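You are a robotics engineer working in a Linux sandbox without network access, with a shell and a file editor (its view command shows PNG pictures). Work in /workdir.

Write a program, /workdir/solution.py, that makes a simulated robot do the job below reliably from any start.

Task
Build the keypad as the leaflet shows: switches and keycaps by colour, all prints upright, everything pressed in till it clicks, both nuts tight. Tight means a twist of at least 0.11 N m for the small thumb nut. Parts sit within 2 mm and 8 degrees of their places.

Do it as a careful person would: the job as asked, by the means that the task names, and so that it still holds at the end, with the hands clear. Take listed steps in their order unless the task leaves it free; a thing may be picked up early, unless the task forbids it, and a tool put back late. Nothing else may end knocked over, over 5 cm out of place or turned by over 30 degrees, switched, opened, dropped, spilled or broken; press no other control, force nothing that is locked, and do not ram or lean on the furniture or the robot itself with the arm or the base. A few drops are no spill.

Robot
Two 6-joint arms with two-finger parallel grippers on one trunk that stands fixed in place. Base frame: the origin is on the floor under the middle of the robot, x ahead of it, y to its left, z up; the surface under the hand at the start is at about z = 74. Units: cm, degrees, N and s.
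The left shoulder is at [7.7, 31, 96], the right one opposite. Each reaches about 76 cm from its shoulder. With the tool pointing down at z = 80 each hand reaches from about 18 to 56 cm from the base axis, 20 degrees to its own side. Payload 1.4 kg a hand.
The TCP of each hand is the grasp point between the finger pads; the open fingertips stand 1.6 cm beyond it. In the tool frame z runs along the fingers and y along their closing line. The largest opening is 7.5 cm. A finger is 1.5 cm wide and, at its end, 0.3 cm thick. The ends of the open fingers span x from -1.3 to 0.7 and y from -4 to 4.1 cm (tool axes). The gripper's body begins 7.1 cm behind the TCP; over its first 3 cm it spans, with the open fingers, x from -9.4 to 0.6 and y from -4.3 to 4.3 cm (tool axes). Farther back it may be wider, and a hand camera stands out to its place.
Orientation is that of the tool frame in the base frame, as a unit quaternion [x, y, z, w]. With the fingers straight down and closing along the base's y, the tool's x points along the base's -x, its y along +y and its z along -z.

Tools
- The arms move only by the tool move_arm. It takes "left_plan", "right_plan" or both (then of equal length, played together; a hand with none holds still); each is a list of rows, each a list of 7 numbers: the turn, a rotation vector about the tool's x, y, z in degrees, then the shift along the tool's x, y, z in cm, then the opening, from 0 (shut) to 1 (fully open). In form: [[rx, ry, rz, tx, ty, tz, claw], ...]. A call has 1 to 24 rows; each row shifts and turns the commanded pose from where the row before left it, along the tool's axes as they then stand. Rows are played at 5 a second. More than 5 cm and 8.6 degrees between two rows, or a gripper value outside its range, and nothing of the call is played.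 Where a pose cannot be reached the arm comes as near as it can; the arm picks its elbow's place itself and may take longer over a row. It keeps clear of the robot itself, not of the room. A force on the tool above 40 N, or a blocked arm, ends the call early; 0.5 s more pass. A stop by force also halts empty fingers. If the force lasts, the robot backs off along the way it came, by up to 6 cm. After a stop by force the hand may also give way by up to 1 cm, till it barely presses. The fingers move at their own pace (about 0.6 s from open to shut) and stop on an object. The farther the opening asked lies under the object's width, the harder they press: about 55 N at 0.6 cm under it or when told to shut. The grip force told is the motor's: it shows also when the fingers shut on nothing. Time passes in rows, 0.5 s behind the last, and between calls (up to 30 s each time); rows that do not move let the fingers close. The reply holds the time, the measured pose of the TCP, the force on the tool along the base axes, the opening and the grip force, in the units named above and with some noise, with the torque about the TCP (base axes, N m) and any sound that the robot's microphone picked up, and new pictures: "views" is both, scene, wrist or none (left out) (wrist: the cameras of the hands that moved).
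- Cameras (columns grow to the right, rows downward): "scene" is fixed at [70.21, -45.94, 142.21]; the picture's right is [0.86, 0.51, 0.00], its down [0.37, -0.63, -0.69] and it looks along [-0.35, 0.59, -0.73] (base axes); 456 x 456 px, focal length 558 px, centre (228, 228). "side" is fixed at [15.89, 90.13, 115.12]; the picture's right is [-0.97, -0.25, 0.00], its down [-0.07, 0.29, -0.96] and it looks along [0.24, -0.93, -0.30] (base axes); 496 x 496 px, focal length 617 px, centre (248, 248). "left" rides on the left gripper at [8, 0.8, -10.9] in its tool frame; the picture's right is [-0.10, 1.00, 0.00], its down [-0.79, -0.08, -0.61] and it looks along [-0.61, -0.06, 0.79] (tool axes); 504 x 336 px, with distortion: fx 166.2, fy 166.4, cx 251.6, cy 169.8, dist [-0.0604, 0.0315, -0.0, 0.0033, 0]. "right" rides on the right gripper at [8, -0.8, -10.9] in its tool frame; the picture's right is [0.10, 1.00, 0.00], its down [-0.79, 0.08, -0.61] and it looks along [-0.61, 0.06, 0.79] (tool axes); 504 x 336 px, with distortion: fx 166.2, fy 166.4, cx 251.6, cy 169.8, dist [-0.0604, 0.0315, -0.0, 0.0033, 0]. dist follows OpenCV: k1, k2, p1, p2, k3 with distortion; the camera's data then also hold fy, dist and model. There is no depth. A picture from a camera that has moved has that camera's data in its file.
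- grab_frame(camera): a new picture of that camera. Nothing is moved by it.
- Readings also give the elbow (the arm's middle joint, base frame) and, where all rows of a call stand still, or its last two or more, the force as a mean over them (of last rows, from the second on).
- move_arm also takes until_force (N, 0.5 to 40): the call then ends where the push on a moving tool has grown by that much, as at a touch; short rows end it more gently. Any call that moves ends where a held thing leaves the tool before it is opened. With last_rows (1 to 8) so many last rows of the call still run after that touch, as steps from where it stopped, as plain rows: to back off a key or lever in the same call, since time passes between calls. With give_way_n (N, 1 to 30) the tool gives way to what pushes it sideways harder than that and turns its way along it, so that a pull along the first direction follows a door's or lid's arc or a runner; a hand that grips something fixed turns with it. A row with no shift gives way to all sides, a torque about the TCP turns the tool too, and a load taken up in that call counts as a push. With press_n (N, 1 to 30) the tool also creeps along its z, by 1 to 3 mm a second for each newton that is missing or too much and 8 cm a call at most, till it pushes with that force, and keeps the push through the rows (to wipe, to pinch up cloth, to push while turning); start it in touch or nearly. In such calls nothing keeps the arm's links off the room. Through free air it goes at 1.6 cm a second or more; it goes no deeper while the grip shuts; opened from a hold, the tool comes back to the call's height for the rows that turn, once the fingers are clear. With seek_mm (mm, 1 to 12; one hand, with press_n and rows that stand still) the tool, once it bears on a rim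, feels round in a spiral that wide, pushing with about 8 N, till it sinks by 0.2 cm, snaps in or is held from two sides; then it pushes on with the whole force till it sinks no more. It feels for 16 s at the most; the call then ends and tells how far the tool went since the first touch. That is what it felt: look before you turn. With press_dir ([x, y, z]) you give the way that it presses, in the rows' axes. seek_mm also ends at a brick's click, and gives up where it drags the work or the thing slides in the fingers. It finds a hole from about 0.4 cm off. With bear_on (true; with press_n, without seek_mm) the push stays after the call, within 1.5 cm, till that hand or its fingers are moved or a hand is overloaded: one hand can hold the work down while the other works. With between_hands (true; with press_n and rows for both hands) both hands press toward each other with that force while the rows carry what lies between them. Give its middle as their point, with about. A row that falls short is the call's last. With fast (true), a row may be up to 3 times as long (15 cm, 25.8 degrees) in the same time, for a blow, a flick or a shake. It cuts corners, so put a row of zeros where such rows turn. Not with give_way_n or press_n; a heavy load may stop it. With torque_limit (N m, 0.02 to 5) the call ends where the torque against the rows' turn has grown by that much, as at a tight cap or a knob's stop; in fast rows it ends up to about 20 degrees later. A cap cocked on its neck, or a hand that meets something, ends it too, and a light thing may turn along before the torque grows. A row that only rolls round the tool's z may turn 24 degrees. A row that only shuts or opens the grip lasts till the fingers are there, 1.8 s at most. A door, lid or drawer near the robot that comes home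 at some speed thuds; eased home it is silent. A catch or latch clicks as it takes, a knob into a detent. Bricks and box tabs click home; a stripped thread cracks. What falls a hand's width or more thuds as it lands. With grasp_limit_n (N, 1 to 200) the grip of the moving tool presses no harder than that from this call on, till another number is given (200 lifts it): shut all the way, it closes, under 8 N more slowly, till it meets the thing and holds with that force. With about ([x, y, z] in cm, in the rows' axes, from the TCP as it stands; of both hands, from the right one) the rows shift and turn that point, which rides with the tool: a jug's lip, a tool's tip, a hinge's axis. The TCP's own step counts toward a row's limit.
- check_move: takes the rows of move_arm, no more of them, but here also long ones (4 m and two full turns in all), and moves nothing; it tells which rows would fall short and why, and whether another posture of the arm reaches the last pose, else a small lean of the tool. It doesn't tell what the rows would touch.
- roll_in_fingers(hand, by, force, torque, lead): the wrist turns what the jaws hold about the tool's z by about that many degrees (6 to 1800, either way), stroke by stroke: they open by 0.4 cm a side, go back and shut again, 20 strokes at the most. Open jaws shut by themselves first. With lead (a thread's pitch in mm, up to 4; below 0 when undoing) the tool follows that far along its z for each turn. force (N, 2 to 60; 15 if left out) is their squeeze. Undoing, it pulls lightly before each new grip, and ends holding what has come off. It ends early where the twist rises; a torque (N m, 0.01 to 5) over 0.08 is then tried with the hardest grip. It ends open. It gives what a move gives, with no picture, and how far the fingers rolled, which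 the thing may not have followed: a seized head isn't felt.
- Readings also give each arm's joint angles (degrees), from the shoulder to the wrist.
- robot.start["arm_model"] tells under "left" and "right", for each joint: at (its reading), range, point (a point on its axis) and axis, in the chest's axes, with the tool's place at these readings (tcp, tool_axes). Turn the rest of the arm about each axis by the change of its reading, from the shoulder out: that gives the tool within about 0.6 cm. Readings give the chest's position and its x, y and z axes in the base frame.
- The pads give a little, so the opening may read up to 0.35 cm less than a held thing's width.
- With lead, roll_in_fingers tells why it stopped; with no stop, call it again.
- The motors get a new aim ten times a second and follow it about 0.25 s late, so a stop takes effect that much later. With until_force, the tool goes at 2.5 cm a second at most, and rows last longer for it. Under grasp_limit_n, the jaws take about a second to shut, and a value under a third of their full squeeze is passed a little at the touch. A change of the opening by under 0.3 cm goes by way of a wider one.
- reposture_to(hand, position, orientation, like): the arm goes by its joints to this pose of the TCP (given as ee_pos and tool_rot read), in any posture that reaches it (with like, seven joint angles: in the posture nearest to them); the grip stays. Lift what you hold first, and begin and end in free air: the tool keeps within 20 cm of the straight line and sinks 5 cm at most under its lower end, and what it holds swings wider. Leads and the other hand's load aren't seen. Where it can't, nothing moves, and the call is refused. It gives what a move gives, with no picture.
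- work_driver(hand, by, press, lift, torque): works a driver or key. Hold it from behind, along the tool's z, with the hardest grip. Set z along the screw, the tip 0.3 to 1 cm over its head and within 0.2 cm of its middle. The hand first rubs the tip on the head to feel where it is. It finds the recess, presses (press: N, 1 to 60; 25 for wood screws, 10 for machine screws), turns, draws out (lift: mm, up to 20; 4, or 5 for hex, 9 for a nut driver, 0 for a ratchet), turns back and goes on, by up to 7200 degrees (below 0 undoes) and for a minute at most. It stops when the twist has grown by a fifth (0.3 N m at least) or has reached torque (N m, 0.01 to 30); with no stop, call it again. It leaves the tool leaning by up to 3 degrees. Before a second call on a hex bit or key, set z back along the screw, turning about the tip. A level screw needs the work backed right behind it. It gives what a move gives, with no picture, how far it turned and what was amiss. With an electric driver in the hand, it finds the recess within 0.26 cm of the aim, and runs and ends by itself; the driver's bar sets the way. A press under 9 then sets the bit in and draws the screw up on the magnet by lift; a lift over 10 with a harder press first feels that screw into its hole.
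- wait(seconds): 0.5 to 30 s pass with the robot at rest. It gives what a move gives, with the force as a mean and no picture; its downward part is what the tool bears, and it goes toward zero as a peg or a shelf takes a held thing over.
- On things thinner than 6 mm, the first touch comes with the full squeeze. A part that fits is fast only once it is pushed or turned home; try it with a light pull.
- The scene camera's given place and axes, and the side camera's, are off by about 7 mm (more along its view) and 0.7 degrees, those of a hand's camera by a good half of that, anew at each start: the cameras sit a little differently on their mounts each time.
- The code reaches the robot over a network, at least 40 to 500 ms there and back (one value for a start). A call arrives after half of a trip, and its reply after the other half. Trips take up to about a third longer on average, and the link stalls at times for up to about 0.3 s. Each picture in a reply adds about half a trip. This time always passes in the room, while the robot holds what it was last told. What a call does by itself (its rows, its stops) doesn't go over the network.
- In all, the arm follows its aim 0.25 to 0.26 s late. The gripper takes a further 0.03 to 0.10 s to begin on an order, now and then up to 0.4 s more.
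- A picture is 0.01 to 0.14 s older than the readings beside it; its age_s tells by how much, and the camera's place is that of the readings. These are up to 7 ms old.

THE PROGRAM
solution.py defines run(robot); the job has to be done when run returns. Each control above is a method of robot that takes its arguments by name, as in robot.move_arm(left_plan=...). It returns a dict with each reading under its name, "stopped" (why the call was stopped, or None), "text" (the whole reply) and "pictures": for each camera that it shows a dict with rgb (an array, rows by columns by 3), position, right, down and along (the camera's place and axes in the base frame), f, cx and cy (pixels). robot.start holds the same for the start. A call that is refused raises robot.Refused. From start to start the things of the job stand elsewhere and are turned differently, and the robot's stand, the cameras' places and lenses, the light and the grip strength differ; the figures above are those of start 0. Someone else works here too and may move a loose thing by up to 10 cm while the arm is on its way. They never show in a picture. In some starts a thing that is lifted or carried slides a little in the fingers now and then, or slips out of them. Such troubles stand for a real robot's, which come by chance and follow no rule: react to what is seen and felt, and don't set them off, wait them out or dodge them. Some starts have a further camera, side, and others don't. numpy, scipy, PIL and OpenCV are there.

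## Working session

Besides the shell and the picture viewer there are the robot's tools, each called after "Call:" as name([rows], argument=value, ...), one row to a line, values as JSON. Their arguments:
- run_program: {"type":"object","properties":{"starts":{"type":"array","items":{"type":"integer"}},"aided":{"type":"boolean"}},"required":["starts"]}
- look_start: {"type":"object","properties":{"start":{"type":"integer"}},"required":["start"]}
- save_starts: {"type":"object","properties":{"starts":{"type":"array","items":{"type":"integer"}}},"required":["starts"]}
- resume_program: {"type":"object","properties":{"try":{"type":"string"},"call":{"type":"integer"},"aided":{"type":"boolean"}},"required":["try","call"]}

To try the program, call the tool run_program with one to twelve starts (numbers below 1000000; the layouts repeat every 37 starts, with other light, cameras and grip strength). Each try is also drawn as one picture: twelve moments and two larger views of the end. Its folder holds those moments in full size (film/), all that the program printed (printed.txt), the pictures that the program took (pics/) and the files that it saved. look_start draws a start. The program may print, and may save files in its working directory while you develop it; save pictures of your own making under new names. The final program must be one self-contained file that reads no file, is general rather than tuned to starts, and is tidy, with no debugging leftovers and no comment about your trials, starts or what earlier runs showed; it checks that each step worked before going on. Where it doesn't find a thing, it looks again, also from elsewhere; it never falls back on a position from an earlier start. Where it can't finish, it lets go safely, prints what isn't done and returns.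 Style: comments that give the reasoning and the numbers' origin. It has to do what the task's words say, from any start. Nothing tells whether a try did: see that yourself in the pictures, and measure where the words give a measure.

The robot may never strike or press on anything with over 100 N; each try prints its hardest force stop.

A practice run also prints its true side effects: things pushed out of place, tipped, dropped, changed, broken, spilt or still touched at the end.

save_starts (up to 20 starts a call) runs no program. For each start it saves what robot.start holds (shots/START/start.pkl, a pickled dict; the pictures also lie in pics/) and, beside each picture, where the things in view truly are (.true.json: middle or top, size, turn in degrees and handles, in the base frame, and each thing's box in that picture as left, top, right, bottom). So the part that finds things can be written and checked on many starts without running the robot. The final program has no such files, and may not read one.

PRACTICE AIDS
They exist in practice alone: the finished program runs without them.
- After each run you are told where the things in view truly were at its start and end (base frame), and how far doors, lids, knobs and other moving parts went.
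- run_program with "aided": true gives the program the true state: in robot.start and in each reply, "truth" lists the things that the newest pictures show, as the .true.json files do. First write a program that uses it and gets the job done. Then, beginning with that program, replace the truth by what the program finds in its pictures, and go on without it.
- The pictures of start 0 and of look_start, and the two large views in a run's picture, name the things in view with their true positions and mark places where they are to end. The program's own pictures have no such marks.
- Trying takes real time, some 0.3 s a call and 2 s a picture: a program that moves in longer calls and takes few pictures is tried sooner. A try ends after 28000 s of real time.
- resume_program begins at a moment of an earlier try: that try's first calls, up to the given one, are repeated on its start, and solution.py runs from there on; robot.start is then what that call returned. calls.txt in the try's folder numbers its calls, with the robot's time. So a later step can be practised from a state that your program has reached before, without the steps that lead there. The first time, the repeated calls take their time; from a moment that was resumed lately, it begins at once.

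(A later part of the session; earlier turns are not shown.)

```bash
cd /workdir; ls; wc -l src/*.py exp/dev.py exp/dbg.py; cat build.sh
```

```text
__pycache__
build.sh
exp
old
pics
runs
shots
solution.py
src
src_v1
start0
tools
v
   106 src/a_geom.py
    88 src/b_shapes.py
    93 src/c_parts.py
   151 src/d_shot.py
   267 src/e_arm.py
   205 src/f_world.py
   204 src/fa_find.py
    68 src/fb_terrain.py
   183 src/g_plan.py
   213 src/h_bench.py
   205 src/i_carry.py
    69 src/j_feel.py
   425 src/k_job.py
    48 exp/dev.py
    16 exp/dbg.py
  2341 total
#!/bin/bash
# dev build: ./build.sh [extra files]; final build: ./build.sh final
cd /workdir
if [ "$1" = final ]; then cat $(ls src/*.py | LC_ALL=C sort) | grep -v '#D$' > solution.py
else cat $(ls src/*.py | LC_ALL=C sort) exp/dbg.py exp/dev.py "$@" > solution.py; fi
python -m py_compile solution.py
```

```bash
cd /workdir; cat src/k_job.py
```

```text
# ---------------------------------------------------------------- the job

# The leaflet's steps: what goes where.
STEPS = [('board', 'green', (0, 0)), ('plate', 'white', (0, 0)), *[('nut', 'brass', place) for place in STUDS],
         ('display', 'navy', WINDOWS['display']), ('controller', 'purple', WINDOWS['controller']),
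         *[(kind, colour, place) for kind in ('switch', 'cap') for colour, place in zip(KEY_COLOURS, KEYS)],
         *[('knob', 'black', place) for place in SHAFTS]]

# A part with a catch, once it is on the keypad: its seat, and the grasp that put it there.
Seated = namedtuple('Seated', 'thing seat grasp')


class Stud:
    """A stud, and how far its nut has been turned down."""

    def __init__(self, place):
        self.seat = Pose([*place, 2.65])        # of the nut halfway down; the fingers keep this height throughout
        self.turned, self.tight = 0, False      # degrees
        # In motion the joints' friction no longer bears the arm, and it sags; this offset makes up for it.
        self.offset, self.hurry = 0.45 * UP, True


class Job(Porter):

    def __init__(self, robot):
        super().__init__(robot)
        self.todo, self.seated, self.studs = list(STEPS), [], []
        self.given_up = 0                       # loose catches that would not take again
        self.old_pops = self.reworks = 0        # pops that tell of no strain any more; how often the nuts were undone

    @property
    def loose(self):
        """How many of the parts on the keypad are not held by their catch."""
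        return len(self.seated) - self.ear.snaps + self.ear.pops

    def build(self):
        self.survey()
        self.find('base', None, self.pad.pose.p)
        while self.todo:
            kind, colour, place = self.todo[0]
            if kind in ('cap', 'knob'):
                self.secure()       # the caps leave little room for turning a nut
            self.install(kind, colour, Pose([*place, SPECS[kind].seat]))
            self.mend(place)
            self.todo.pop(0)
        self.given_up = 0
        self.mend()
        self.secure()
        if self.loose > 0:
            raise Failure(f'{self.loose} of the catches would not hold')

    def install(self, kind, colour, seat):
        """Bring one part to its seat on the keypad and make it fast, trying anew after whatever goes wrong."""
        for _ in range(12):
            with self.trying():
                self.mend(seat.p[:2])
                thing = self.find(kind, colour, self.pad.pose(seat.p))
                say('PART', thing.name, ps(thing.pose), 'votes', thing.votes, clock(self))  #D
                grasp, pose, final = Planner(self, thing).plan(self.pad.pose * seat)
                part = Seated(thing, self.pad.pose.inv() * pose, grasp)
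                self.pick(thing, grasp)
                if not final:
                    self.set_down(pose)
                    continue
                before = copy.copy(self.ear)
                self.insert(part.seat)
                d = (grasp.arm.tool * self.hold.pose).minus(self.pad.pose * part.seat); say('  IN', thing.name, grasp.arm.name, 'residual', d[3:] @ grasp.arm.tool.R, d[3:] @ self.pad.pose.R, clock(self))  #D
                if kind in LONG_PARTS:
                    self.lay(part)
                elif kind == 'nut':
                    self.screw(part)
                else:
                    self.latch(part, before)
                after(self, grasp.arm, thing, part.seat)  #D
                return
        raise Failure(f'the {colour} {kind} would not go in ({self.trouble})')

    # -------- into the seat

    def insert(self, seat):
        """Put the held part into its seat, which is given in the keypad's axes."""
        hold, arm, spec = self.hold, self.hold.arm, self.hold.spec
        long, hole = hold.thing.kind in LONG_PARTS, Hole(spec.play)
        rim = seat.raised(spec.rim - spec.seat)
        aside, rounds = long, 0
        while rounds < 3:
            if aside:
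                self.carry(self.beside(rim, long))
                self.check_hold(self.look_at_pad(arm))
            self.carry(self.pad.pose * rim.raised(1.2))
            if not long:
                shot = self.look_at_pad(arm)
                if not aside and norm(hold.fit(shot).pose.p - hold.pose.p) > 0.15:
                    aside = True
                    continue
            if self.feel(rim, hole):
                return
            arm.rise(2)
            aside, rounds = True, rounds + 1
        raise Trouble(f'the {hold.thing.name} finds no hole')

    def beside(self, pose, whole):
        """A pose for the held part beside the keypad, where it hides none of it and has the bare table
        behind it. With `whole`, the camera is to have both ends of the keypad in its picture."""
        arm, tool = self.hold.arm, pose * self.hold.pose.inv()
        across = 7.5 * np.sign(self.pad.pose.inv()(arm.shoulder)[1]) - pose.p[1]
        tools = [arm.leant(self.pad.pose * tool.moved([along * np.sign(tool.R[0, 0]), across, 2.5])) for along in (0, 2, 4, 6)]
        ends = self.pad.pose(np.array([(-8.9, 0, 2), (8.9, 0, 2)]))
        best = tools[0]
        for further in tools[1:] if whole else ():
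            seen = (best * arm.mount).inv()(ends)
            if min(seen[:, 1] / seen[:, 2]) > -0.9 or not (arm.solve(further)[0] and self.allows(arm, further)):
                break
            best = further
        return best * self.hold.pose

    def feel(self, rim, hole):
        """Tap the held part about till it goes in. rim: its pose on the hole's rim, in the keypad's axes."""
        hold, kind, before = self.hold, self.hold.thing.kind, copy.copy(self.ear)
        long, cap = kind in LONG_PARTS, kind == 'cap'
        step = 0.115 if cap else 0.15       # the least drop that counts; a cap sinks by 0.19 cm only
        # The fit of a held part is off along the line of sight by this much, as measured against the holes.
        tapper = Tapper(hold, self.pad.pose * rim * hold.pose.inv() * Pose([0.1 if long else 0.04, 0, 0]))
        # A first tap is meant to miss, and tells the rim's height. If it lands low it may have hit all the
        # same, and a second one follows. A cap goes to the side where it has no neighbour yet.
        misses = list(np.array([(0.35, -0.3, 0), (0.35, 0.3, 0)] if cap else [(0, -0.35, 0), (0.35, 0, 0)]) @ self.pad.pose.R.T)
        level, landings, jams = -0.45, [], 0
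        for _ in range(14):
            landed = tapper.tap(misses[0] if misses else hole.best)
            say('   ref' if misses else '   tap', 'aim', (tapper.target.p - tapper.goal.p)[:2], 'at', landed, 'F', float(hold.arm.force[2]), heard(hold.arm))  #D
            TAPS.append((hold.thing.name, hold.arm.name, tapper.goal.p, tapper.goal.R, hold.arm.tool.minus(tapper.goal), self.pad.pose.R, bool(misses) and not landings, hold.pose.p, hold.arm.mount.p))  #D
            sunk = 0
            if landed[2] < level - step and norm(landed[:2]) < Hole.REACH and self.ear.snaps == before.snaps:
                # A cap is not pressed while it is held: the jaws would lever the switch out from under it.
                sunk = 1 if cap else self.press_in(tapper.goal.p[2] + level)
            # What jams halfway twice is in its hole, and will go on once the jaws let go of it.
            jams += sunk > 0.35 and kind in ('switch', *WINDOWS)
            if cap and self.ear.pops > before.pops and self.ear.snaps == before.snaps:
                raise Trouble('a catch has let go under the taps')
            if self.ear.snaps > before.snaps or sunk > 0.6 or jams > 1:
                TAPS.append('in')  #D
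                return True
            if not misses:
                hole.missed(landed)
                continue
            landings.append(landed)
            misses = misses[1:] if landed[2] < -SINK - step else []
            if not misses:
                low, level = min(landings, key=lambda p: p[2]), max(p[2] for p in landings)
                if low[2] < level - step and norm(low[:2]) < Hole.REACH:
                    hole.found(low)
                elif long:
                    level = min(level, 0.3)
                else:
                    height = np.clip(level + SINK, -0.4, 0.4)
                    tapper.follow_ray(height)
                    level -= height
        return False

    def press_in(self, rim):
        """Press lightly, and tell what part of the way from the rim's height to the seat the tool gets down."""
        arm, depth = self.hold.arm, self.hold.spec.rim - self.hold.spec.seat
        arm.press(max(rim - depth, arm.tool.p[2] - 1), 6)
        say('   press sunk', float(rim - arm.tool.p[2]), 'of', depth, 'F', arm.force, heard(arm))  #D
        return (rim - arm.tool.p[2]) / depth

    # -------- board and plate

    def lay(self, part):
        """Let go of the board or the plate on the studs. These have play in their holes, but the catches
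        hold only if the two lie true to each other. So both are drawn the same way against the studs,
        and then their long edges are squeezed flush."""
        thing, arm, along = part.thing, part.grasp.arm, self.pad.pose.R[:, 0]
        along = along * (START % 2)  #D
        arm.push(3 * along - 1.5 * UP)      # the base stays put under 7 N
        say('  drag', arm.force @ self.pad.pose.R)  #D
        self.let_go(1.5 * along)
        if thing.kind == 'plate':
            with suppress(Trouble):
                self.lower(arm, part.grasp.at(self.pad.pose * part.seat).raised(-0.45))     # down to the board's edge
                arm.grip(0, grasp_limit_n=15)
                say('  squeeze', arm.opening, arm.force @ self.pad.pose.R, self.pad.pose.inv()(arm.tool.p))  #D
                arm.grip(part.grasp.width + RELEASE)
            arm.rise(HOVER)
        self.check_level(part)
        self.pad.colour = thing.colour
        self.pad.shape = thing.shape.at(part.seat) + (self.pad.shape if thing.kind == 'board' else self.pad.shape.hiding())

    def check_level(self, part):
        """Board and plate make no click, so a picture has to show that they are down on both studs.
        On a stud's tip they would be 1.3 cm higher there."""
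        thing, pose = part.thing, self.pad.pose * part.seat
        shot = self.look(part.grasp.arm, load=thing.shape.hiding().at(pose))[0]
        fits = [Fit([shot], thing.shape, pose * Pose([0, 0, 0.65 * abs(ends)], about_y(5 * ends)), [0.05, 0.1, 0.05, 0.4, 0.4, 0.5], 6)
                for ends in (0, -1, 1)]
        fit = max(fits, key=lambda fit: fit.count * (1.2 if fit is fits[0] else 1))
        studs = np.c_[STUDS, [0, 0]]
        off = fit.pose(studs) - pose(studs)
        say('  level', [f.count for f in fits], float(fit.share), off.ravel())  #D
        if fit.share < 0.3 or np.linalg.norm(off, axis=1).max() > 0.7:
            self.put_back(thing, fit.pose)
            raise Trouble(f'the {thing.name} does not lie flat on its studs')

    # -------- catches

    def latch(self, part, before):
        """Let go of a part with a catch, and see that it clicks. Out of the jaws it finds its own middle.
        If it does not click under a finger either, it sits wrong, and is taken out again. So is a cap
        whose switch may have come loose, as that could not be pressed home under a fast cap."""
        felt = self.pad.pose.inv()((part.grasp.arm.tool * self.hold.pose).p) - part.seat.p
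        self.let_go()
        for offset in (felt, None, None):
            if self.ear.snaps == before.snaps and (part.thing.kind != 'cap' or self.ear.pops == before.pops):
                with self.trying():
                    self.poke(part, (8, 14), offset)
        if self.ear.snaps == before.snaps:
            say('  TAKE OUT', part.thing.name)  #D
            part.thing.votes[:] = 0
            try:
                pose = self.hover(part.grasp, part.seat)
            finally:
                self.put_back(part.thing, self.pad.pose * part.seat)
            self.lower(part.grasp.arm, part.grasp.at(pose).raised(0.15))
            self.close_on(part.thing, part.grasp, pose.raised(0.15))
            part.grasp.arm.rise(1.5)
            raise Trouble(f'the {part.thing.name} does not click')
        self.seated.append(part)
        self.pad.shape += part.thing.shape.hiding().at(part.seat)

    def poke(self, part, forces, felt=None):
        """Press on a part with the shut fingertips, with one force after another till it clicks.
        felt: where the hand has just felt the part, from its seat; else it looks anew."""
        if felt is None:
            planner, pose = Planner(self, part.thing), self.pad.pose * part.seat
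            grasp = next((grasp for _, grasp in planner.options(pose, True) if planner.allowed(grasp, pose)), part.grasp)
            pose = self.hover(grasp, part.seat)
        else:
            grasp, pose = part.grasp, self.pad.pose * part.seat.moved(felt * [1, 1, 0])
        arm, snaps, R = grasp.arm, self.ear.snaps, grasp.at(pose).R
        top = pose([0, 0, part.thing.shape.corners()[:, 2].max()])
        goal = Pose(top - R @ [0.15 - np.clip(1.5 * R[2, 0], -0.35, 0.35), 0, TIP], R)      # by the tip's lower end
        # The shoulder alone makes the touch, with 3 N. In free air the wrist's lead would swing the finger off.
        swing = arm.chain.forward(arm.reach(goal))[1] @ SHOULDER
        arm.grip(0)
        self.lower(arm, goal.nudged(0.5 * swing / swing[5]))
        arm.glide(arm.command + (0.9 - 0.5 / swing[5]) * SHOULDER, 2, 1)
        say('   touch', part.thing.name, arm.name, grasp.lean, goal.minus(arm.tool)[3:] @ self.pad.pose.R, 'F', arm.force, heard(arm))  #D
        for force in forces:
            if self.ear.snaps == snaps:
                arm.press(goal.p[2], force)
                say('   poke', force, part.thing.name, goal.minus(arm.tool)[3:] @ self.pad.pose.R, 'F', arm.force, heard(arm), clock(self))  #D
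        arm.push(-1.5 * UP)
        note(arm, 'eased')  #D
        arm.rise(HOVER)
        note(arm, 'risen')  #D

    def mend(self, place=(0, 0)):
        """After a pop, press on the parts till all catches hold again: first those near the place of
        the work, last the older caps, which seldom come off. Catches that pop again and again are
        strained by the plate, so then the nuts are undone a little, and the plate can follow them."""
        self.given_up = min(self.given_up, max(self.loose, 0))
        capped = [part.thing.colour for part in self.seated if part.thing.kind == 'cap']
        suspects = sorted((part for part in self.seated if part.thing.kind != 'switch' or part.thing.colour not in capped),
                          key=lambda part: norm(part.seat.p[:2] - place) + 10 * (part.thing.kind == 'cap' and part is not self.seated[-1]))
        for forces, part in product([(8,), (8, 14), (8, 14)], suspects):
            if self.loose <= self.given_up:
                return
            if self.ear.pops > self.old_pops + 1 and self.reworks < 3 and all(stud.tight for stud in self.studs):
                self.reworks += 1
                for stud in self.studs:
                    with self.trying():
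                        self.slacken(stud)
                return self.mend(place)
            with self.trying():
                self.poke(part, forces)
        if self.loose > self.given_up: say('WRITE OFF', clock(self))  #D
        self.given_up = max(self.given_up, self.loose)

    # -------- nuts

    def screw(self, part):
        """Let go of a nut on its stud's tip, and screw it down."""
        self.let_go()
        stud = Stud(part.seat.p[:2])
        if not self.tighten(stud):
            self.lose(part.thing, self.pad.pose(part.seat.p))
            raise Trouble('the nut has fallen off its stud')
        self.studs.append(stud)
        self.pad.shape += part.thing.shape.hiding().at(stud.seat.raised(-0.25))

    def secure(self):
        """Tighten the nuts if they were undone."""
        self.old_pops = self.ear.pops
        if not all(stud.tight for stud in self.studs):
            if not all(map(self.tighten, self.studs)):
                raise Failure('a nut is gone from its stud')
            self.mend()
            self.secure()

    def tighten(self, stud):
        """Turn a nut till it is tight. Tells whether there is one: the jaws have three tries to find it."""
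        empty = 0
        for _ in range(20):
            if stud.tight or empty > 2:
                return stud.tight
            with self.trying():
                empty = 0 if self.run_down(stud) else empty + 1
        raise Failure('a nut does not get tight')

    def stroke(self, stud):
        """The longest row of grasps, clockwise, through which one hand can turn a nut."""
        nut = self.pad.pose * stud.seat
        planner, rows = Planner(self, Thing('nut', nut, 'brass')), []
        planner.neighbours[nut] = joined(part.thing.shape.hiding().at(self.pad.pose * part.seat) for part in self.seated)
        for arm, lean in product(self.arms, (0, 8, 16, 24, 32)):
            ahead = round(arm.bearing(nut.p) - nut.yaw)
            grasps = [Grasp(arm, planner.spec.handle, ahead + heading, lean) for heading in range(120, -121, -8)]
            for fine, row in groupby(grasps, lambda grasp: planner.strain(grasp, nut, room=0.5) < 3.5):
                rows += [list(row)] if fine else []
        for row in sorted(rows, key=lambda row: -len(row) / (1 + row[0].lean / 25)):
            for part in (row, row[len(row) // 3:], row[:-len(row) // 3]):
                if len(part) > 4:
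                    tools = [grasp.at(nut) for grasp in (part[0], part[len(part) // 2], part[-1])]
                    if self.allows(part[0].arm, tools[0].raised(HOVER), *tools):
                        return part
        raise Trouble('no hand can turn the nut')

    def run_down(self, stud):
        """Turn a nut stroke by stroke, till it stops or the hand has to look again. Tells whether the jaws found it."""
        grasps = self.stroke(stud)
        arm, opening = grasps[0].arm, grasps[0].opening
        say('SCREW', arm.name, grasps[0].lean, len(grasps) * 8, clock(self))  #D
        nut = self.hover(grasps[0], stud.seat)
        path = [arm.reach(grasp.at(nut)) for grasp in grasps]
        self.lower(arm, grasps[0].at(nut))
        while True:
            if stud.turned > 6000:
                raise Failure('a nut turns without end')
            # The thread has 6 turns. For the first 5 a light grip, which slips at 0.12 N m, allows speed.
            gently = stud.turned > 1800
            arm.grip(0, grasp_limit_n=200 if gently else 20)
            found = abs(arm.opening - 1.5) < 0.3
            push = (1.5 if 500 < stud.turned < 2600 else 3) * -UP       # more while the thread is to take
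            poses = [arm.chain.forward(joints + arm.lead(joints, push))[0].moved(stud.offset) for joints in path]
            if gently:
                poses = [half for a, b in zip(poses, poses[1:]) for half in (a.nudged(b.minus(a) / 2), b)]
            if not found or not arm.follow(poses, **{'torque_limit': 0.2} if gently else {'fast': True}):
                stud.tight = found and 'torque' in str(arm.reply['stopped']) and self.twist(arm, nut, opening)
                break
            stud.turned += 8 * (len(grasps) - 1)
            miss = grasps[-1].at(nut).minus(arm.tool); say('   turned', stud.turned, 'w', arm.opening, miss[3:], float(np.degrees(miss[2])), 'T', arm.reply[arm.name + '_torque'], heard(arm), clock(self))  #D
            if not self.wind_back(stud, arm, path, opening):
                break
        say('  stopped', stud.turned, found, stud.tight, arm.opening, clock(self))  #D
        arm.grip(opening)
        arm.rise(HOVER)
        return found

    def wind_back(self, stud, arm, path, opening):
        """Take the open jaws back to the start of a stroke. Tells whether they have got there."""
        free = [arm.chain.forward(joints)[0] for joints in path]
        start = arm.corrected(free[0], path[0])[0].nudged(arm.slip)
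        arm.claw = opening / FULL_OPENING
        arm.follow([free[-1].moved(stud.offset)] * 2)
        arm.follow([pose.moved(stud.offset) for pose in free[::-2 if stud.hurry else -1] + free[:1]], fast=True)
        miss = start.p - arm.tool.p
        say('   back', miss, 'offset', stud.offset)  #D
        stud.offset = np.clip(stud.offset + 0.6 * miss, -0.9, 0.9)
        if norm(miss[:2]) > 0.35 or abs(miss[2]) > 0.25:
            arm.follow([free[0].moved(stud.offset + 0.4 * miss)])
            say('    then', start.p - arm.tool.p)  #D
        if norm((start.p - arm.tool.p)[:2]) < 0.45:
            return True
        stud.offset[:2], stud.hurry = 0, False      # a finger that lags can hook on the shaft next to the nut
        return False

    def twist(self, arm, nut, opening):
        """Take a new grip and twist slowly: a tight nut stops the wrist again at once. The task asks for
        0.11 N m; the stop is at 0.2, which the thread bears well."""
        start, axis = arm.aim, Pose(arm.aim(arm.tool.inv()(nut.p)))
        back = 16 if wrap(np.degrees(np.arctan2(-start.R[0, 1], start.R[1, 1])) - arm.bearing(start.p)) < 0 else 0
        turns = [axis * Pose(R=about_z(angle)) * axis.inv() * start for angle in range(back, back - 21, -2)]
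        arm.grip(opening)
        arm.follow(turns[:1])
        arm.grip(0, grasp_limit_n=200)
        arm.follow(turns, torque_limit=0.2)
        say('  twist', arm.reply['stopped'], 'T', arm.reply[arm.name + '_torque'], 'at', float(np.degrees(arm.read.minus(start)[2])), heard(arm))  #D
        return 'torque' in str(arm.reply['stopped'])

    def slacken(self, stud):
        """Turn a nut back by up to a quarter turn, which frees the plate under it."""
        grasps = self.stroke(stud)
        arm, grasps = grasps[0].arm, grasps[max(0, len(grasps) // 2 - 6):][:12][::-1]
        say('SLACKEN', arm.name, len(grasps) * 8, clock(self))  #D
        nut = self.hover(grasps[0], stud.seat)
        path = [arm.reach(grasp.at(nut)) for grasp in grasps]
        self.lower(arm, grasps[0].at(nut))
        arm.grip(0, grasp_limit_n=200)
        stud.tight, stud.turned = False, 2000
        arm.play([joints + arm.lead(joints, -5 * UP) for joints in path])
        arm.push(-1.5 * UP)
        arm.grip(grasps[0].opening)
        arm.rise(HOVER)


def run(robot):
    robot = Counted(robot)  #D
    job = Job(robot)
    try:
        job.build()
        print('The keypad is built.')
    except (Trouble, Failure) as failure:
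        job.free_hand()
        print(f'Not finished: {failure}.', *[f'Still to put in: the {colour} {kind}.' for kind, colour, _ in job.todo],
              *['A nut is not tight.' for stud in job.studs if not stud.tight], sep='\n')
    except TimeUp:  #D
        say('TIME UP'); print('TIME UP'); dump(job); return  #D
    except Exception as error:  #D
        import traceback; say('CRASH', traceback.format_exc()); print('CRASH', repr(error)[:100])  #D
    wrap_up(job)  #D
    if job.busy:
        with suppress(Trouble):
            job.park(job.busy)
```

```bash
cd /workdir; cat src/h_bench.py src/i_carry.py
```

```text
# ---------------------------------------------------------------- moving about and looking

CRUISE = TABLE + 8.7    # with the TCP so high, a held part passes 2 cm over the finished keypad
# Where each hand first looks from: x, y toward its own side, z, roll and lean. The postures differ
# widely, so that the joints' errors can be told apart.
SURVEY = [(30, 26, 91, 0, 0), (44, 23, 90, 70, 0), (46, 12, 87, -80, 0), (41, 3, 87, 0, 0),
          (31, 5, 87, 75, 0), (36, 12, 86, -20, 24), (27, 15, 89, -60, 0)]


class Bench:
    """The two arms at the table, and what they know of it."""

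    def __init__(self, robot):
        self.ear = Ear()
        self.arms = [Arm(robot, side, self.ear) for side in ('left', 'right')]
        self.terrain, self.world, self.busy = Terrain(), None, None
        self.pad = Thing('base', Pose(), 'black')       # it takes on the shape of all that is put on it
        self.wanted = [('board', 'green'), ('plate', 'white'), *SMALL_PARTS]    # the parts that lie about
        self.clues, self.covered, self.decoys = [], [], []      # where things were lost, hidden or falsely found

    def travel(self, arm, goal, opening=None, load=np.zeros((0, 3))):
        """Go up, across and down to a pose. load: the corners of a held part, in tool axes.
        The way across goes by the joints, so it stays within reach."""
        if self.busy not in (None, arm):
            self.park(self.busy)
        self.busy = arm
        arm.rebase()
        if opening:
            arm.claw = opening / FULL_OPENING
        hand = np.vstack([hand_points(FULL_OPENING), load])

        def lift(pose):
            return max(0, min(max(CRUISE - pose.p[2], self.terrain.lift(pose(hand))), TABLE + 17 - pose.p[2]))
        first, last = (arm.reach(arm.leant(pose.raised(lift(pose)))) for pose in (arm.tool, goal))
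        pace = np.array([10, 8, 10, 14, 14, 18]) * (0.55 if len(load) else 1)    # degrees a row; gently with a part
        path = np.linspace(first, last, 2 + int(np.max(abs(last - first) / pace)))
        for joints in path[1:-1]:
            told, J = arm.chain.forward(joints)
            joints[1] += lift(arm.corrected(told, joints)[0]) / J[5, 1]

        def out(pose):
            """The robot keeps its hands off its body, but knows nothing of a long part in them."""
            return pose.moved([np.max(SLAB_FRONT + 2 - pose(load)[:, 0], initial=0), 0, 0])
        across, end = [out(arm.chain.forward(joints)[0]) for joints in path], arm.chain.forward(arm.reach(goal))[0]
        poses = [*between(arm.aim, out(arm.aim), 1), *between(out(arm.aim), across[0], 3.5), *across, across[-1],
                 *between(across[-1], out(end), 2.5), *between(out(end), end, 1)]
        if not arm.follow(poses, fast=True):
            raise Trouble(f'the {arm.name} arm was stopped on its way')

    def park(self, arm):
        self.busy = None
        self.travel(arm, Pose([24, 38 * arm.side, 94], DOWN), FULL_OPENING)
        self.busy = None

    def allows(self, arm, *poses):
        """Can an arm go through these poses, once the other is out of its way?"""
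        if arm.allows(*poses):
            return True
        if self.busy in (None, arm):
            return False
        self.park(self.busy)
        return arm.allows(*poses)

    def survey(self):
        """Look over the table with both hands, calibrate them by that, and list what lies there."""
        for arm in self.arms:
            self.park(arm)
        shots = []
        for arm in self.arms:
            for x, y, z, roll, lean in SURVEY:
                p = np.array([x, arm.side * y, z])
                R = about_z(arm.bearing(p)) @ about_y(-lean) @ about_z(arm.side * roll) @ DOWN
                with suppress(Trouble):
                    self.travel(arm, arm.leant(Pose(p, R)))
                shots.append(arm.shoot())
            own = shots[-len(SURVEY):]
            share = arm.find_mount(own)
            say('mount', arm.name, share)  #D
            arm.table_colour = table_colour(own)
            for shot in own:
                shot.locate()
                shot.mask_gripper()
        # The views of the middle go first, as they share the most spots.
        self.world = calibrate(self.arms, [shots[k + first] for first in (0, 7) for k in (3, 4, 5, 2, 1, 6, 0)])
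        self.adopt(shots)
        self.update(shots)
        for thing in self.world.things:
            thing.sure &= thing.kind in LONG_PARTS or not self.terrain.crowded(thing.pose.p)

    def sight(self, shot, thing, reach, load):
        """The fit of a known thing in a picture, if it shows well there."""
        long = thing.kind in LONG_PARTS
        seen = shot.pose.inv()(thing.pose.p)
        if norm(seen) > 2.8 * (shot.pose.p[2] - TABLE) or not (long or seen[2] > 3 and shot.clear(shot.pixels(seen), 0)):
            return None
        others = joined(t.shape.hiding().at(t.pose) for t in self.world.things if t is not thing
                        and norm(t.pose.p - thing.pose.p) < 5 + 9 * long + 9 * (t.kind in LONG_PARTS))
        fit = Fit([shot], thing.shape, thing.pose, np.minimum(thing.spread, [0.03, 0.03, 0.1, 0.4, 0.4, 0.2])
                  + [0.003, 0.003, 0, 0, 0, 0.05], reach, others + load + SLAB)
        if long: shot.long[thing.kind] = (round(fit.share, 2), fit.count)  #D
        return fit if fit.share > 0.45 and (fit.count > 40 if long else fit.in_view > 0.5) else None

    def update(self, shots, load=NOTHING):
        """Bring the map up to date with new pictures. Tells which things they show."""
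        for shot in shots: shot.long = {}  #D
        for reach in (6, 2):
            fits = [(shot, thing, self.sight(shot, thing, reach, load)) for shot in shots for thing in self.world.things]
            fits = [(shot, thing, fit) for shot, thing, fit in fits if fit]
            self.world.adjust([Sighting(shot, thing, fit.pose, fit.info, fit.pull) for shot, thing, fit in fits],
                              keep=reach == 2)
        for shot, thing, fit in fits:
            if fit.in_view > 0.9:
                vote(shot, thing, thing.turns())
        for shot in shots:
            self.terrain.carve(shot, self.world.things)
            keep(self, shot, fits)  #D
        return [thing for _, thing, _ in fits]

    def look(self, arm, thing=None, load=NOTHING):
        """Take a picture, above all of one thing. Returns it, and whether that thing is where it was."""
        shot = arm.shoot()
        for other in self.world.things:
            # Anything may have been nudged; the thing in question is to follow this picture alone.
            self.world.loosen(other, np.minimum(other.spread, [0.01, 0.01, 0.02, 0.15, 0.15, 0.05])
                              * (other.spread > 0.01) * (1 if other is thing else 0.1))
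        shown = self.update([shot], load)
        arm.slip = shot.slip
        return shot, thing in shown

    def view(self, place, roll=0, height=CRUISE, thing=None):
        """Look at a place from above, with the nearer hand if it can."""
        for arm in sorted(self.arms, key=lambda arm: norm(place[:2] - arm.shoulder[:2])):
            outward = about_z(arm.bearing(np.r_[place[:2], 0]))
            p = arm.shoulder + outward[:, 0] * np.clip(norm(place[:2] - arm.shoulder[:2]) - 4, 27, 54)
            pose = Pose([max(p[0], 28), p[1], height], outward @ about_z(roll) @ DOWN)
            with suppress(Trouble):
                pose = arm.leant(pose.raised(min(8, self.terrain.lift(pose(hand_points(FULL_OPENING))))))
                if self.allows(arm, pose):
                    self.travel(arm, pose, FULL_OPENING)
                    break
        return self.look(self.busy or self.arms[0], thing)

    def missing(self):
        missing = list(self.wanted)
        for thing in self.world.things:
            if thing is not self.pad:
                missing.remove((thing.kind, thing.colour))
        return missing

    def adopt(self, shots):
        """Add to the map what some new pictures show of the things that are missing."""
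        long = [Thing(kind, Pose(), colour) for kind, colour in self.missing()[::-1] if kind in LONG_PARTS]
        for thing in long + [self.pad] * (self.pad not in self.world.things):
            pose = find_long(shots, thing, [t.pose for t in self.world.things if t.kind in LONG_PARTS
                                            and (t is not self.pad or len(shots) > 3)])
            say('  adopt', thing.name, pose and ps(pose))  #D
            if pose:
                thing.pose = pose if thing is not self.pad else standing(*pose.p[:2], pose.yaw)
                thing.sure = True
                self.world.add(thing)
        small = [part for part in self.missing() if part[0] not in LONG_PARTS]
        for score, thing in find_small(shots, small, self.world.things) if small else ():
            decoy = any(name == thing.name and norm(p - thing.pose.p) < 1.5 for name, p in self.decoys)
            if score > (0.75 if decoy else 0.4) and (thing.kind, thing.colour) in self.missing():
                thing.sure = score > 0.8 and not (len(shots) < 3 and self.terrain.crowded(thing.pose.p))
                self.world.add(thing)
                if len(shots) < 14 or score < 0.8: say('  adopt', thing.name, ps(thing.pose), float(score))  #D
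        if len(shots) == 14: say('  missing', self.missing())  #D

    def review(self, shots):
        """Go through pictures that the map has taken in already, for the things that are missing."""
        known = len(self.world.things)
        self.adopt(shots)
        for shot in shots:
            for thing in self.world.things[known:]:
                vote(shot, thing, thing.turns())
            self.terrain.carve(shot, self.world.things)

    def confirm(self, thing, shot, shown):
        """Is the thing what and where it was taken to be? If not, the map is put right by this picture."""
        if shown and thing.kind not in LONG_PARTS:
            score, found = identify([shot], thing.pose.p)
            say('  identify', thing.name, '->', found and found.name, float(score), 'votes', thing.votes)  #D
            shown = score > 0.35 and (found.name == thing.name or score < 0.6)
        if not shown:
            say('  NOT THERE', thing.name, ps(thing.pose), shot.long)  #D
            self.world.drop(thing)
            self.clues.insert(0, thing.pose.p)
            self.decoys.append((thing.name, thing.pose.p))
            self.review([shot])
        thing.sure = shown or thing.sure and thing in self.world.things
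        return thing in self.world.things and shown

    def search(self, place, turn=0):
        self.review([self.view(place, turn + roll, CRUISE + 3)[0] for roll in (-35, 35)])

    def find(self, kind, colour, near):
        """A thing of this kind, the nearest to a point. If none is known, look where things were last
        seen, then over the whole table, and once more from other sides."""
        grid = [np.array([self.terrain.edge + x, y * side]) for side, ys in ((1, (8, 26)), (-1, (26, 8)))
                for y in ys for x in (10, 28, 42)[::1 if y == 8 else -1]]
        for place, turn in [*product(self.clues[:2] + self.covered, [0]), *product(grid, [0]), *product(grid, [50]), (None, 0)]:
            for _ in range(4):
                known = [t for t in self.world.things if t.kind == kind and (t is self.pad or t.colour == colour)]
                thing = min(known, key=lambda t: norm(t.pose.p - near) + 50 * (not t.sure), default=None)
                if thing and (thing.sure or self.confirm(thing, *self.view(thing.pose.p, thing=thing))):
                    return thing
            if place is not None:
                say('  search', kind, colour, place, turn)  #D
                self.search(place, turn)
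        raise Failure(f'the {colour} {kind} is nowhere to be seen')


# ---------------------------------------------------------------- taking and carrying parts

class Hold:
    """A part in a hand. `pose` is the part's, print upright, in tool axes."""

    def __init__(self, grasp, thing, pose):
        self.grasp, self.arm, self.thing, self.pose = grasp, grasp.arm, thing, pose
        self.spec = SPECS[thing.kind]

    @property
    def firm(self):
        return -0.45 < self.arm.opening - self.grasp.width < 0.2    # the pads give by up to 0.35 cm

    @property
    def corners(self):
        return self.pose(self.thing.shape.corners())

    def fit(self, shot):
        """The part's pose in a picture. The pads fix all but its place between them and its turn about
        their closing line; a wide fit is believed only if it explains clearly more. A small part's
        size tells too little of its distance, so its height in the jaws is left to be felt."""
        shot = copy.copy(shot)
        shot.pose = self.arm.mount
        if self.thing.kind not in LONG_PARTS:
            near, wide = [0.02, 0.015, 0.03, 0.3, 0.05, 0.03], [0.04, 0.12, 0.05, 0.4, 0.06, 0.03]
        else:
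            near = [0.02, 0.04, 0.03, 0.3, 0.05, 0.12]
            wide = [0.15, 0.15, 0.1, 0.4, 0.3, 0.4] if self.grasp.rough else [0.04, 0.12, 0.05, 0.4, 0.06, 0.3]
        best, pads = Fit([shot], self.thing.shape, self.pose, near, 4.5), Pose([0, 0, TIP - 0.3])
        first = best  #D
        for swing in (0, -10, 10, -20, 20, -30, 30):
            if not swing or best.share < 0.55:
                fit = Fit([shot], self.thing.shape, pads * Pose(R=about_y(swing)) * pads.inv() * self.pose, wide, 9)
                if fit.count > 1.2 * best.count + 5:
                    best = fit
        d = best.pose.minus(self.pose); say('  in hand', 'WIDE' if best is not first else '', float(first.share), float(best.share), best.count, np.degrees(d[:3]), d[3:])  #D
        return best


class Porter(Bench):
    """Picks parts up, carries them and sets them down."""

    def __init__(self, robot):
        super().__init__(robot)
        self.hold = self.trouble = None

    @contextmanager
    def trying(self):
        """Whatever goes wrong within is cleared up, so that it can be tried again."""
        try:
            yield
        except Trouble as trouble:
            say('  TROUBLE', trouble, clock(self))  #D
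            self.trouble = trouble
            self.free_hand()
            self.find('base', None, self.pad.pose.p)

    def free_hand(self):
        """Get the hand into free air, and put back on the table what it still holds."""
        arm, hold = self.busy, self.hold
        if arm and arm.tool.p[2] < CRUISE - 3:
            if not hold and not arm.claw and arm.opening > 0.3:
                arm.grip(arm.opening + RELEASE)
            arm.shift([0, 0, HOVER], pace=1)
        for _ in range(3):
            if self.hold and arm.opening > 0.3:
                with suppress(Trouble):
                    self.set_down(Planner(self, hold.thing).spot(hold.grasp) or hold.thing.upright)
        if self.hold:
            self.hold = None
            self.lose(hold.thing, arm.tool.p, hold.thing.pose.p)

    def lose(self, thing, *places):
        """List a part as missing, with the places where to look first."""
        self.wanted.append((thing.kind, thing.colour))
        self.clues[:0] = places

    def put_back(self, thing, pose):
        """List a part among those that lie about again."""
        thing.pose, thing.votes, thing.failures = pose, np.roll(thing.votes, -np.argmax(thing.votes)), []
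        self.wanted.append((thing.kind, thing.colour))
        self.world.add(thing)

    def lower(self, arm, goal):
        """Bring the fingers down to a pose. Friction holds the joints back, so the miss is taken out step by
        step. It would take a centimetre of command to turn them round, so from too low they come anew."""
        offset = np.zeros(6)
        for k in range(5):
            start = arm.chain.forward(arm.reach(goal))[0].nudged(offset)
            arm.follow(between(arm.aim, start.raised(1.5), 2) + [start.raised(0.6)])
            for gain in (0.8, 0.7, 0.7, 0.7, 0.7):
                miss = goal.minus(arm.tool)
                if gain < 0.8 and miss[5] > -0.08 - 0.02 * k:
                    break
                arm.shift(miss * [1, 1, 1, 1, 1, gain], pace=1)
            miss = goal.minus(arm.tool)
            say('  lowered', k, np.degrees(miss[:3]), miss[3:])  #D
            if miss[5] < -0.5:
                raise Trouble('a finger stands on something')
            if miss[5] < 0.1 + 0.03 * k and norm(miss[3:5]) < 0.22 + 0.04 * k:
                return
            offset += (arm.aim.minus(start) + 0.5 * miss) * [1, 1, 1, 1, 1, 0] + np.eye(6)[5] * max(0, miss[5])
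        raise Trouble('the fingers do not come to their place')

    def pick(self, thing, grasp):
        arm, planned = grasp.arm, thing.upright
        thing.failures.append(grasp.key)
        self.travel(arm, grasp.at(planned).raised(HOVER), grasp.opening)
        shot, shown = self.look(arm, thing)
        if not (grasp.blind(planned) or self.confirm(thing, shot, shown)):
            raise Trouble(f'the {thing.name} is not where it was')
        if norm(thing.upright.minus(planned)[:3]) > 0.5:
            thing.failures.pop()
            raise Trouble(f'the print of the {thing.name} points another way')
        goal = grasp.at(thing.upright)
        on_table = goal(hand_points(grasp.opening))[:, 2].min() < TABLE + 0.1
        self.lower(arm, goal.raised(0.3 * on_table))
        if on_table:        # the lower finger of tipped jaws leaves the table as they close, so they close in two steps
            arm.press(goal.p[2], 3)
            arm.grip(grasp.width + 0.5)
            arm.press(goal.p[2], 3)
        self.close_on(thing, grasp, thing.upright)
        arm.move(goal.raised(HOVER), pace=1.5)
        if grasp.blind(planned):
            self.travel(arm, goal.moved([9, 0, 5]), load=self.hold.corners)
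        self.check_hold(self.look(arm, load=self.load)[0])
        if thing.kind in LONG_PARTS:
            self.covered.append(thing.pose.p)   # it may have lain on other parts
        thing.failures.pop()

    def close_on(self, thing, grasp, pose):
        """Shut the jaws on a part at a pose. They centre it and line it up with their pads."""
        seen, usual = grasp.arm.tool.inv() * pose, grasp.tool.inv()
        hold = Hold(grasp, thing, Pose([seen.p[0], usual.p[1], seen.p[2]], usual.R))
        hold.arm.grip(0, grasp_limit_n=200)
        say('  grip', hold.arm.opening, 'off', seen.p - usual.p, 'F', hold.arm.force)  #D
        if not hold.firm:
            hold.arm.grip(grasp.opening)
            thing.sure = False
            raise Trouble(f'the jaws did not close on the {thing.name} as they should')
        self.hold = hold
        self.world.drop(thing)
        self.wanted.remove((thing.kind, thing.colour))

    @property
    def load(self):
        """The held part, as something that hides others."""
        return self.hold.thing.shape.hiding().at(self.hold.arm.tool * self.hold.pose) if self.hold else NOTHING

    def check_hold(self, shot):
        """Measure the held part in a picture that has the bare table behind it."""
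        hold = self.hold
        fit = hold.fit(shot) if hold.firm else None
        shown = fit and fit.share > 0.42
        if shown:
            hold.pose = fit.pose
        if not shown or np.degrees(norm(hold.pose.minus(hold.grasp.tool.inv())[:3])) > 12:
            raise Trouble(f'the {hold.thing.name} has slipped')

    def carry(self, pose):
        """Take the held part to a pose."""
        self.travel(self.hold.arm, pose * self.hold.pose.inv(), load=self.hold.corners)
        if not self.hold.firm:
            raise Trouble(f'the {self.hold.thing.name} has slipped')

    def let_go(self, aside=0):
        """Most of the push is taken off first, lest the hand spring away. A little stays, as a catch
        holds little pull. aside: a sideways force that is to last till the jaws open."""
        arm = self.hold.arm
        arm.push(aside - 1.5 * UP)
        note(arm, 'eased')  #D
        arm.grip(self.hold.grasp.width + RELEASE)
        note(arm, 'opened')  #D
        self.hold = None
        arm.rise(HOVER)
        note(arm, 'risen')  #D

    def set_down(self, pose):
        hold, arm = self.hold, self.hold.arm
        goal = pose * hold.pose.inv()
        if not arm.solve(goal.raised(HOVER))[0]:
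            goal = hold.grasp.at(pose)      # the table will turn a part that hangs askew back
        self.travel(arm, goal.raised(HOVER), load=hold.corners)
        arm.move(goal.raised(0.5), pace=1.5)
        arm.press(goal.p[2], 2.5)
        left = arm.tool * hold.pose
        say('  set down', ps(left), clock(self))  #D
        self.let_go()
        self.put_back(hold.thing, standing(*left.p[:2], left.yaw, pose.p[2]))

    def look_at_pad(self, arm):
        shot, shown = self.look(arm, self.pad, self.load)
        say('  pad', ps(self.pad.pose), shot.long.get('base'), 'slip', np.degrees(shot.slip[:3]), shot.slip[3:], clock(self))  #D
        if not shown:
            self.pad.sure = False
            raise Trouble('the keypad is not where it was')
        return shot

    def hover(self, grasp, seat):
        """Bring open jaws over a seat on the keypad, and look. Returns where that seat is."""
        self.travel(grasp.arm, grasp.at(self.pad.pose * seat).raised(HOVER), grasp.opening)
        self.look_at_pad(grasp.arm)
        return self.pad.pose * seat
```

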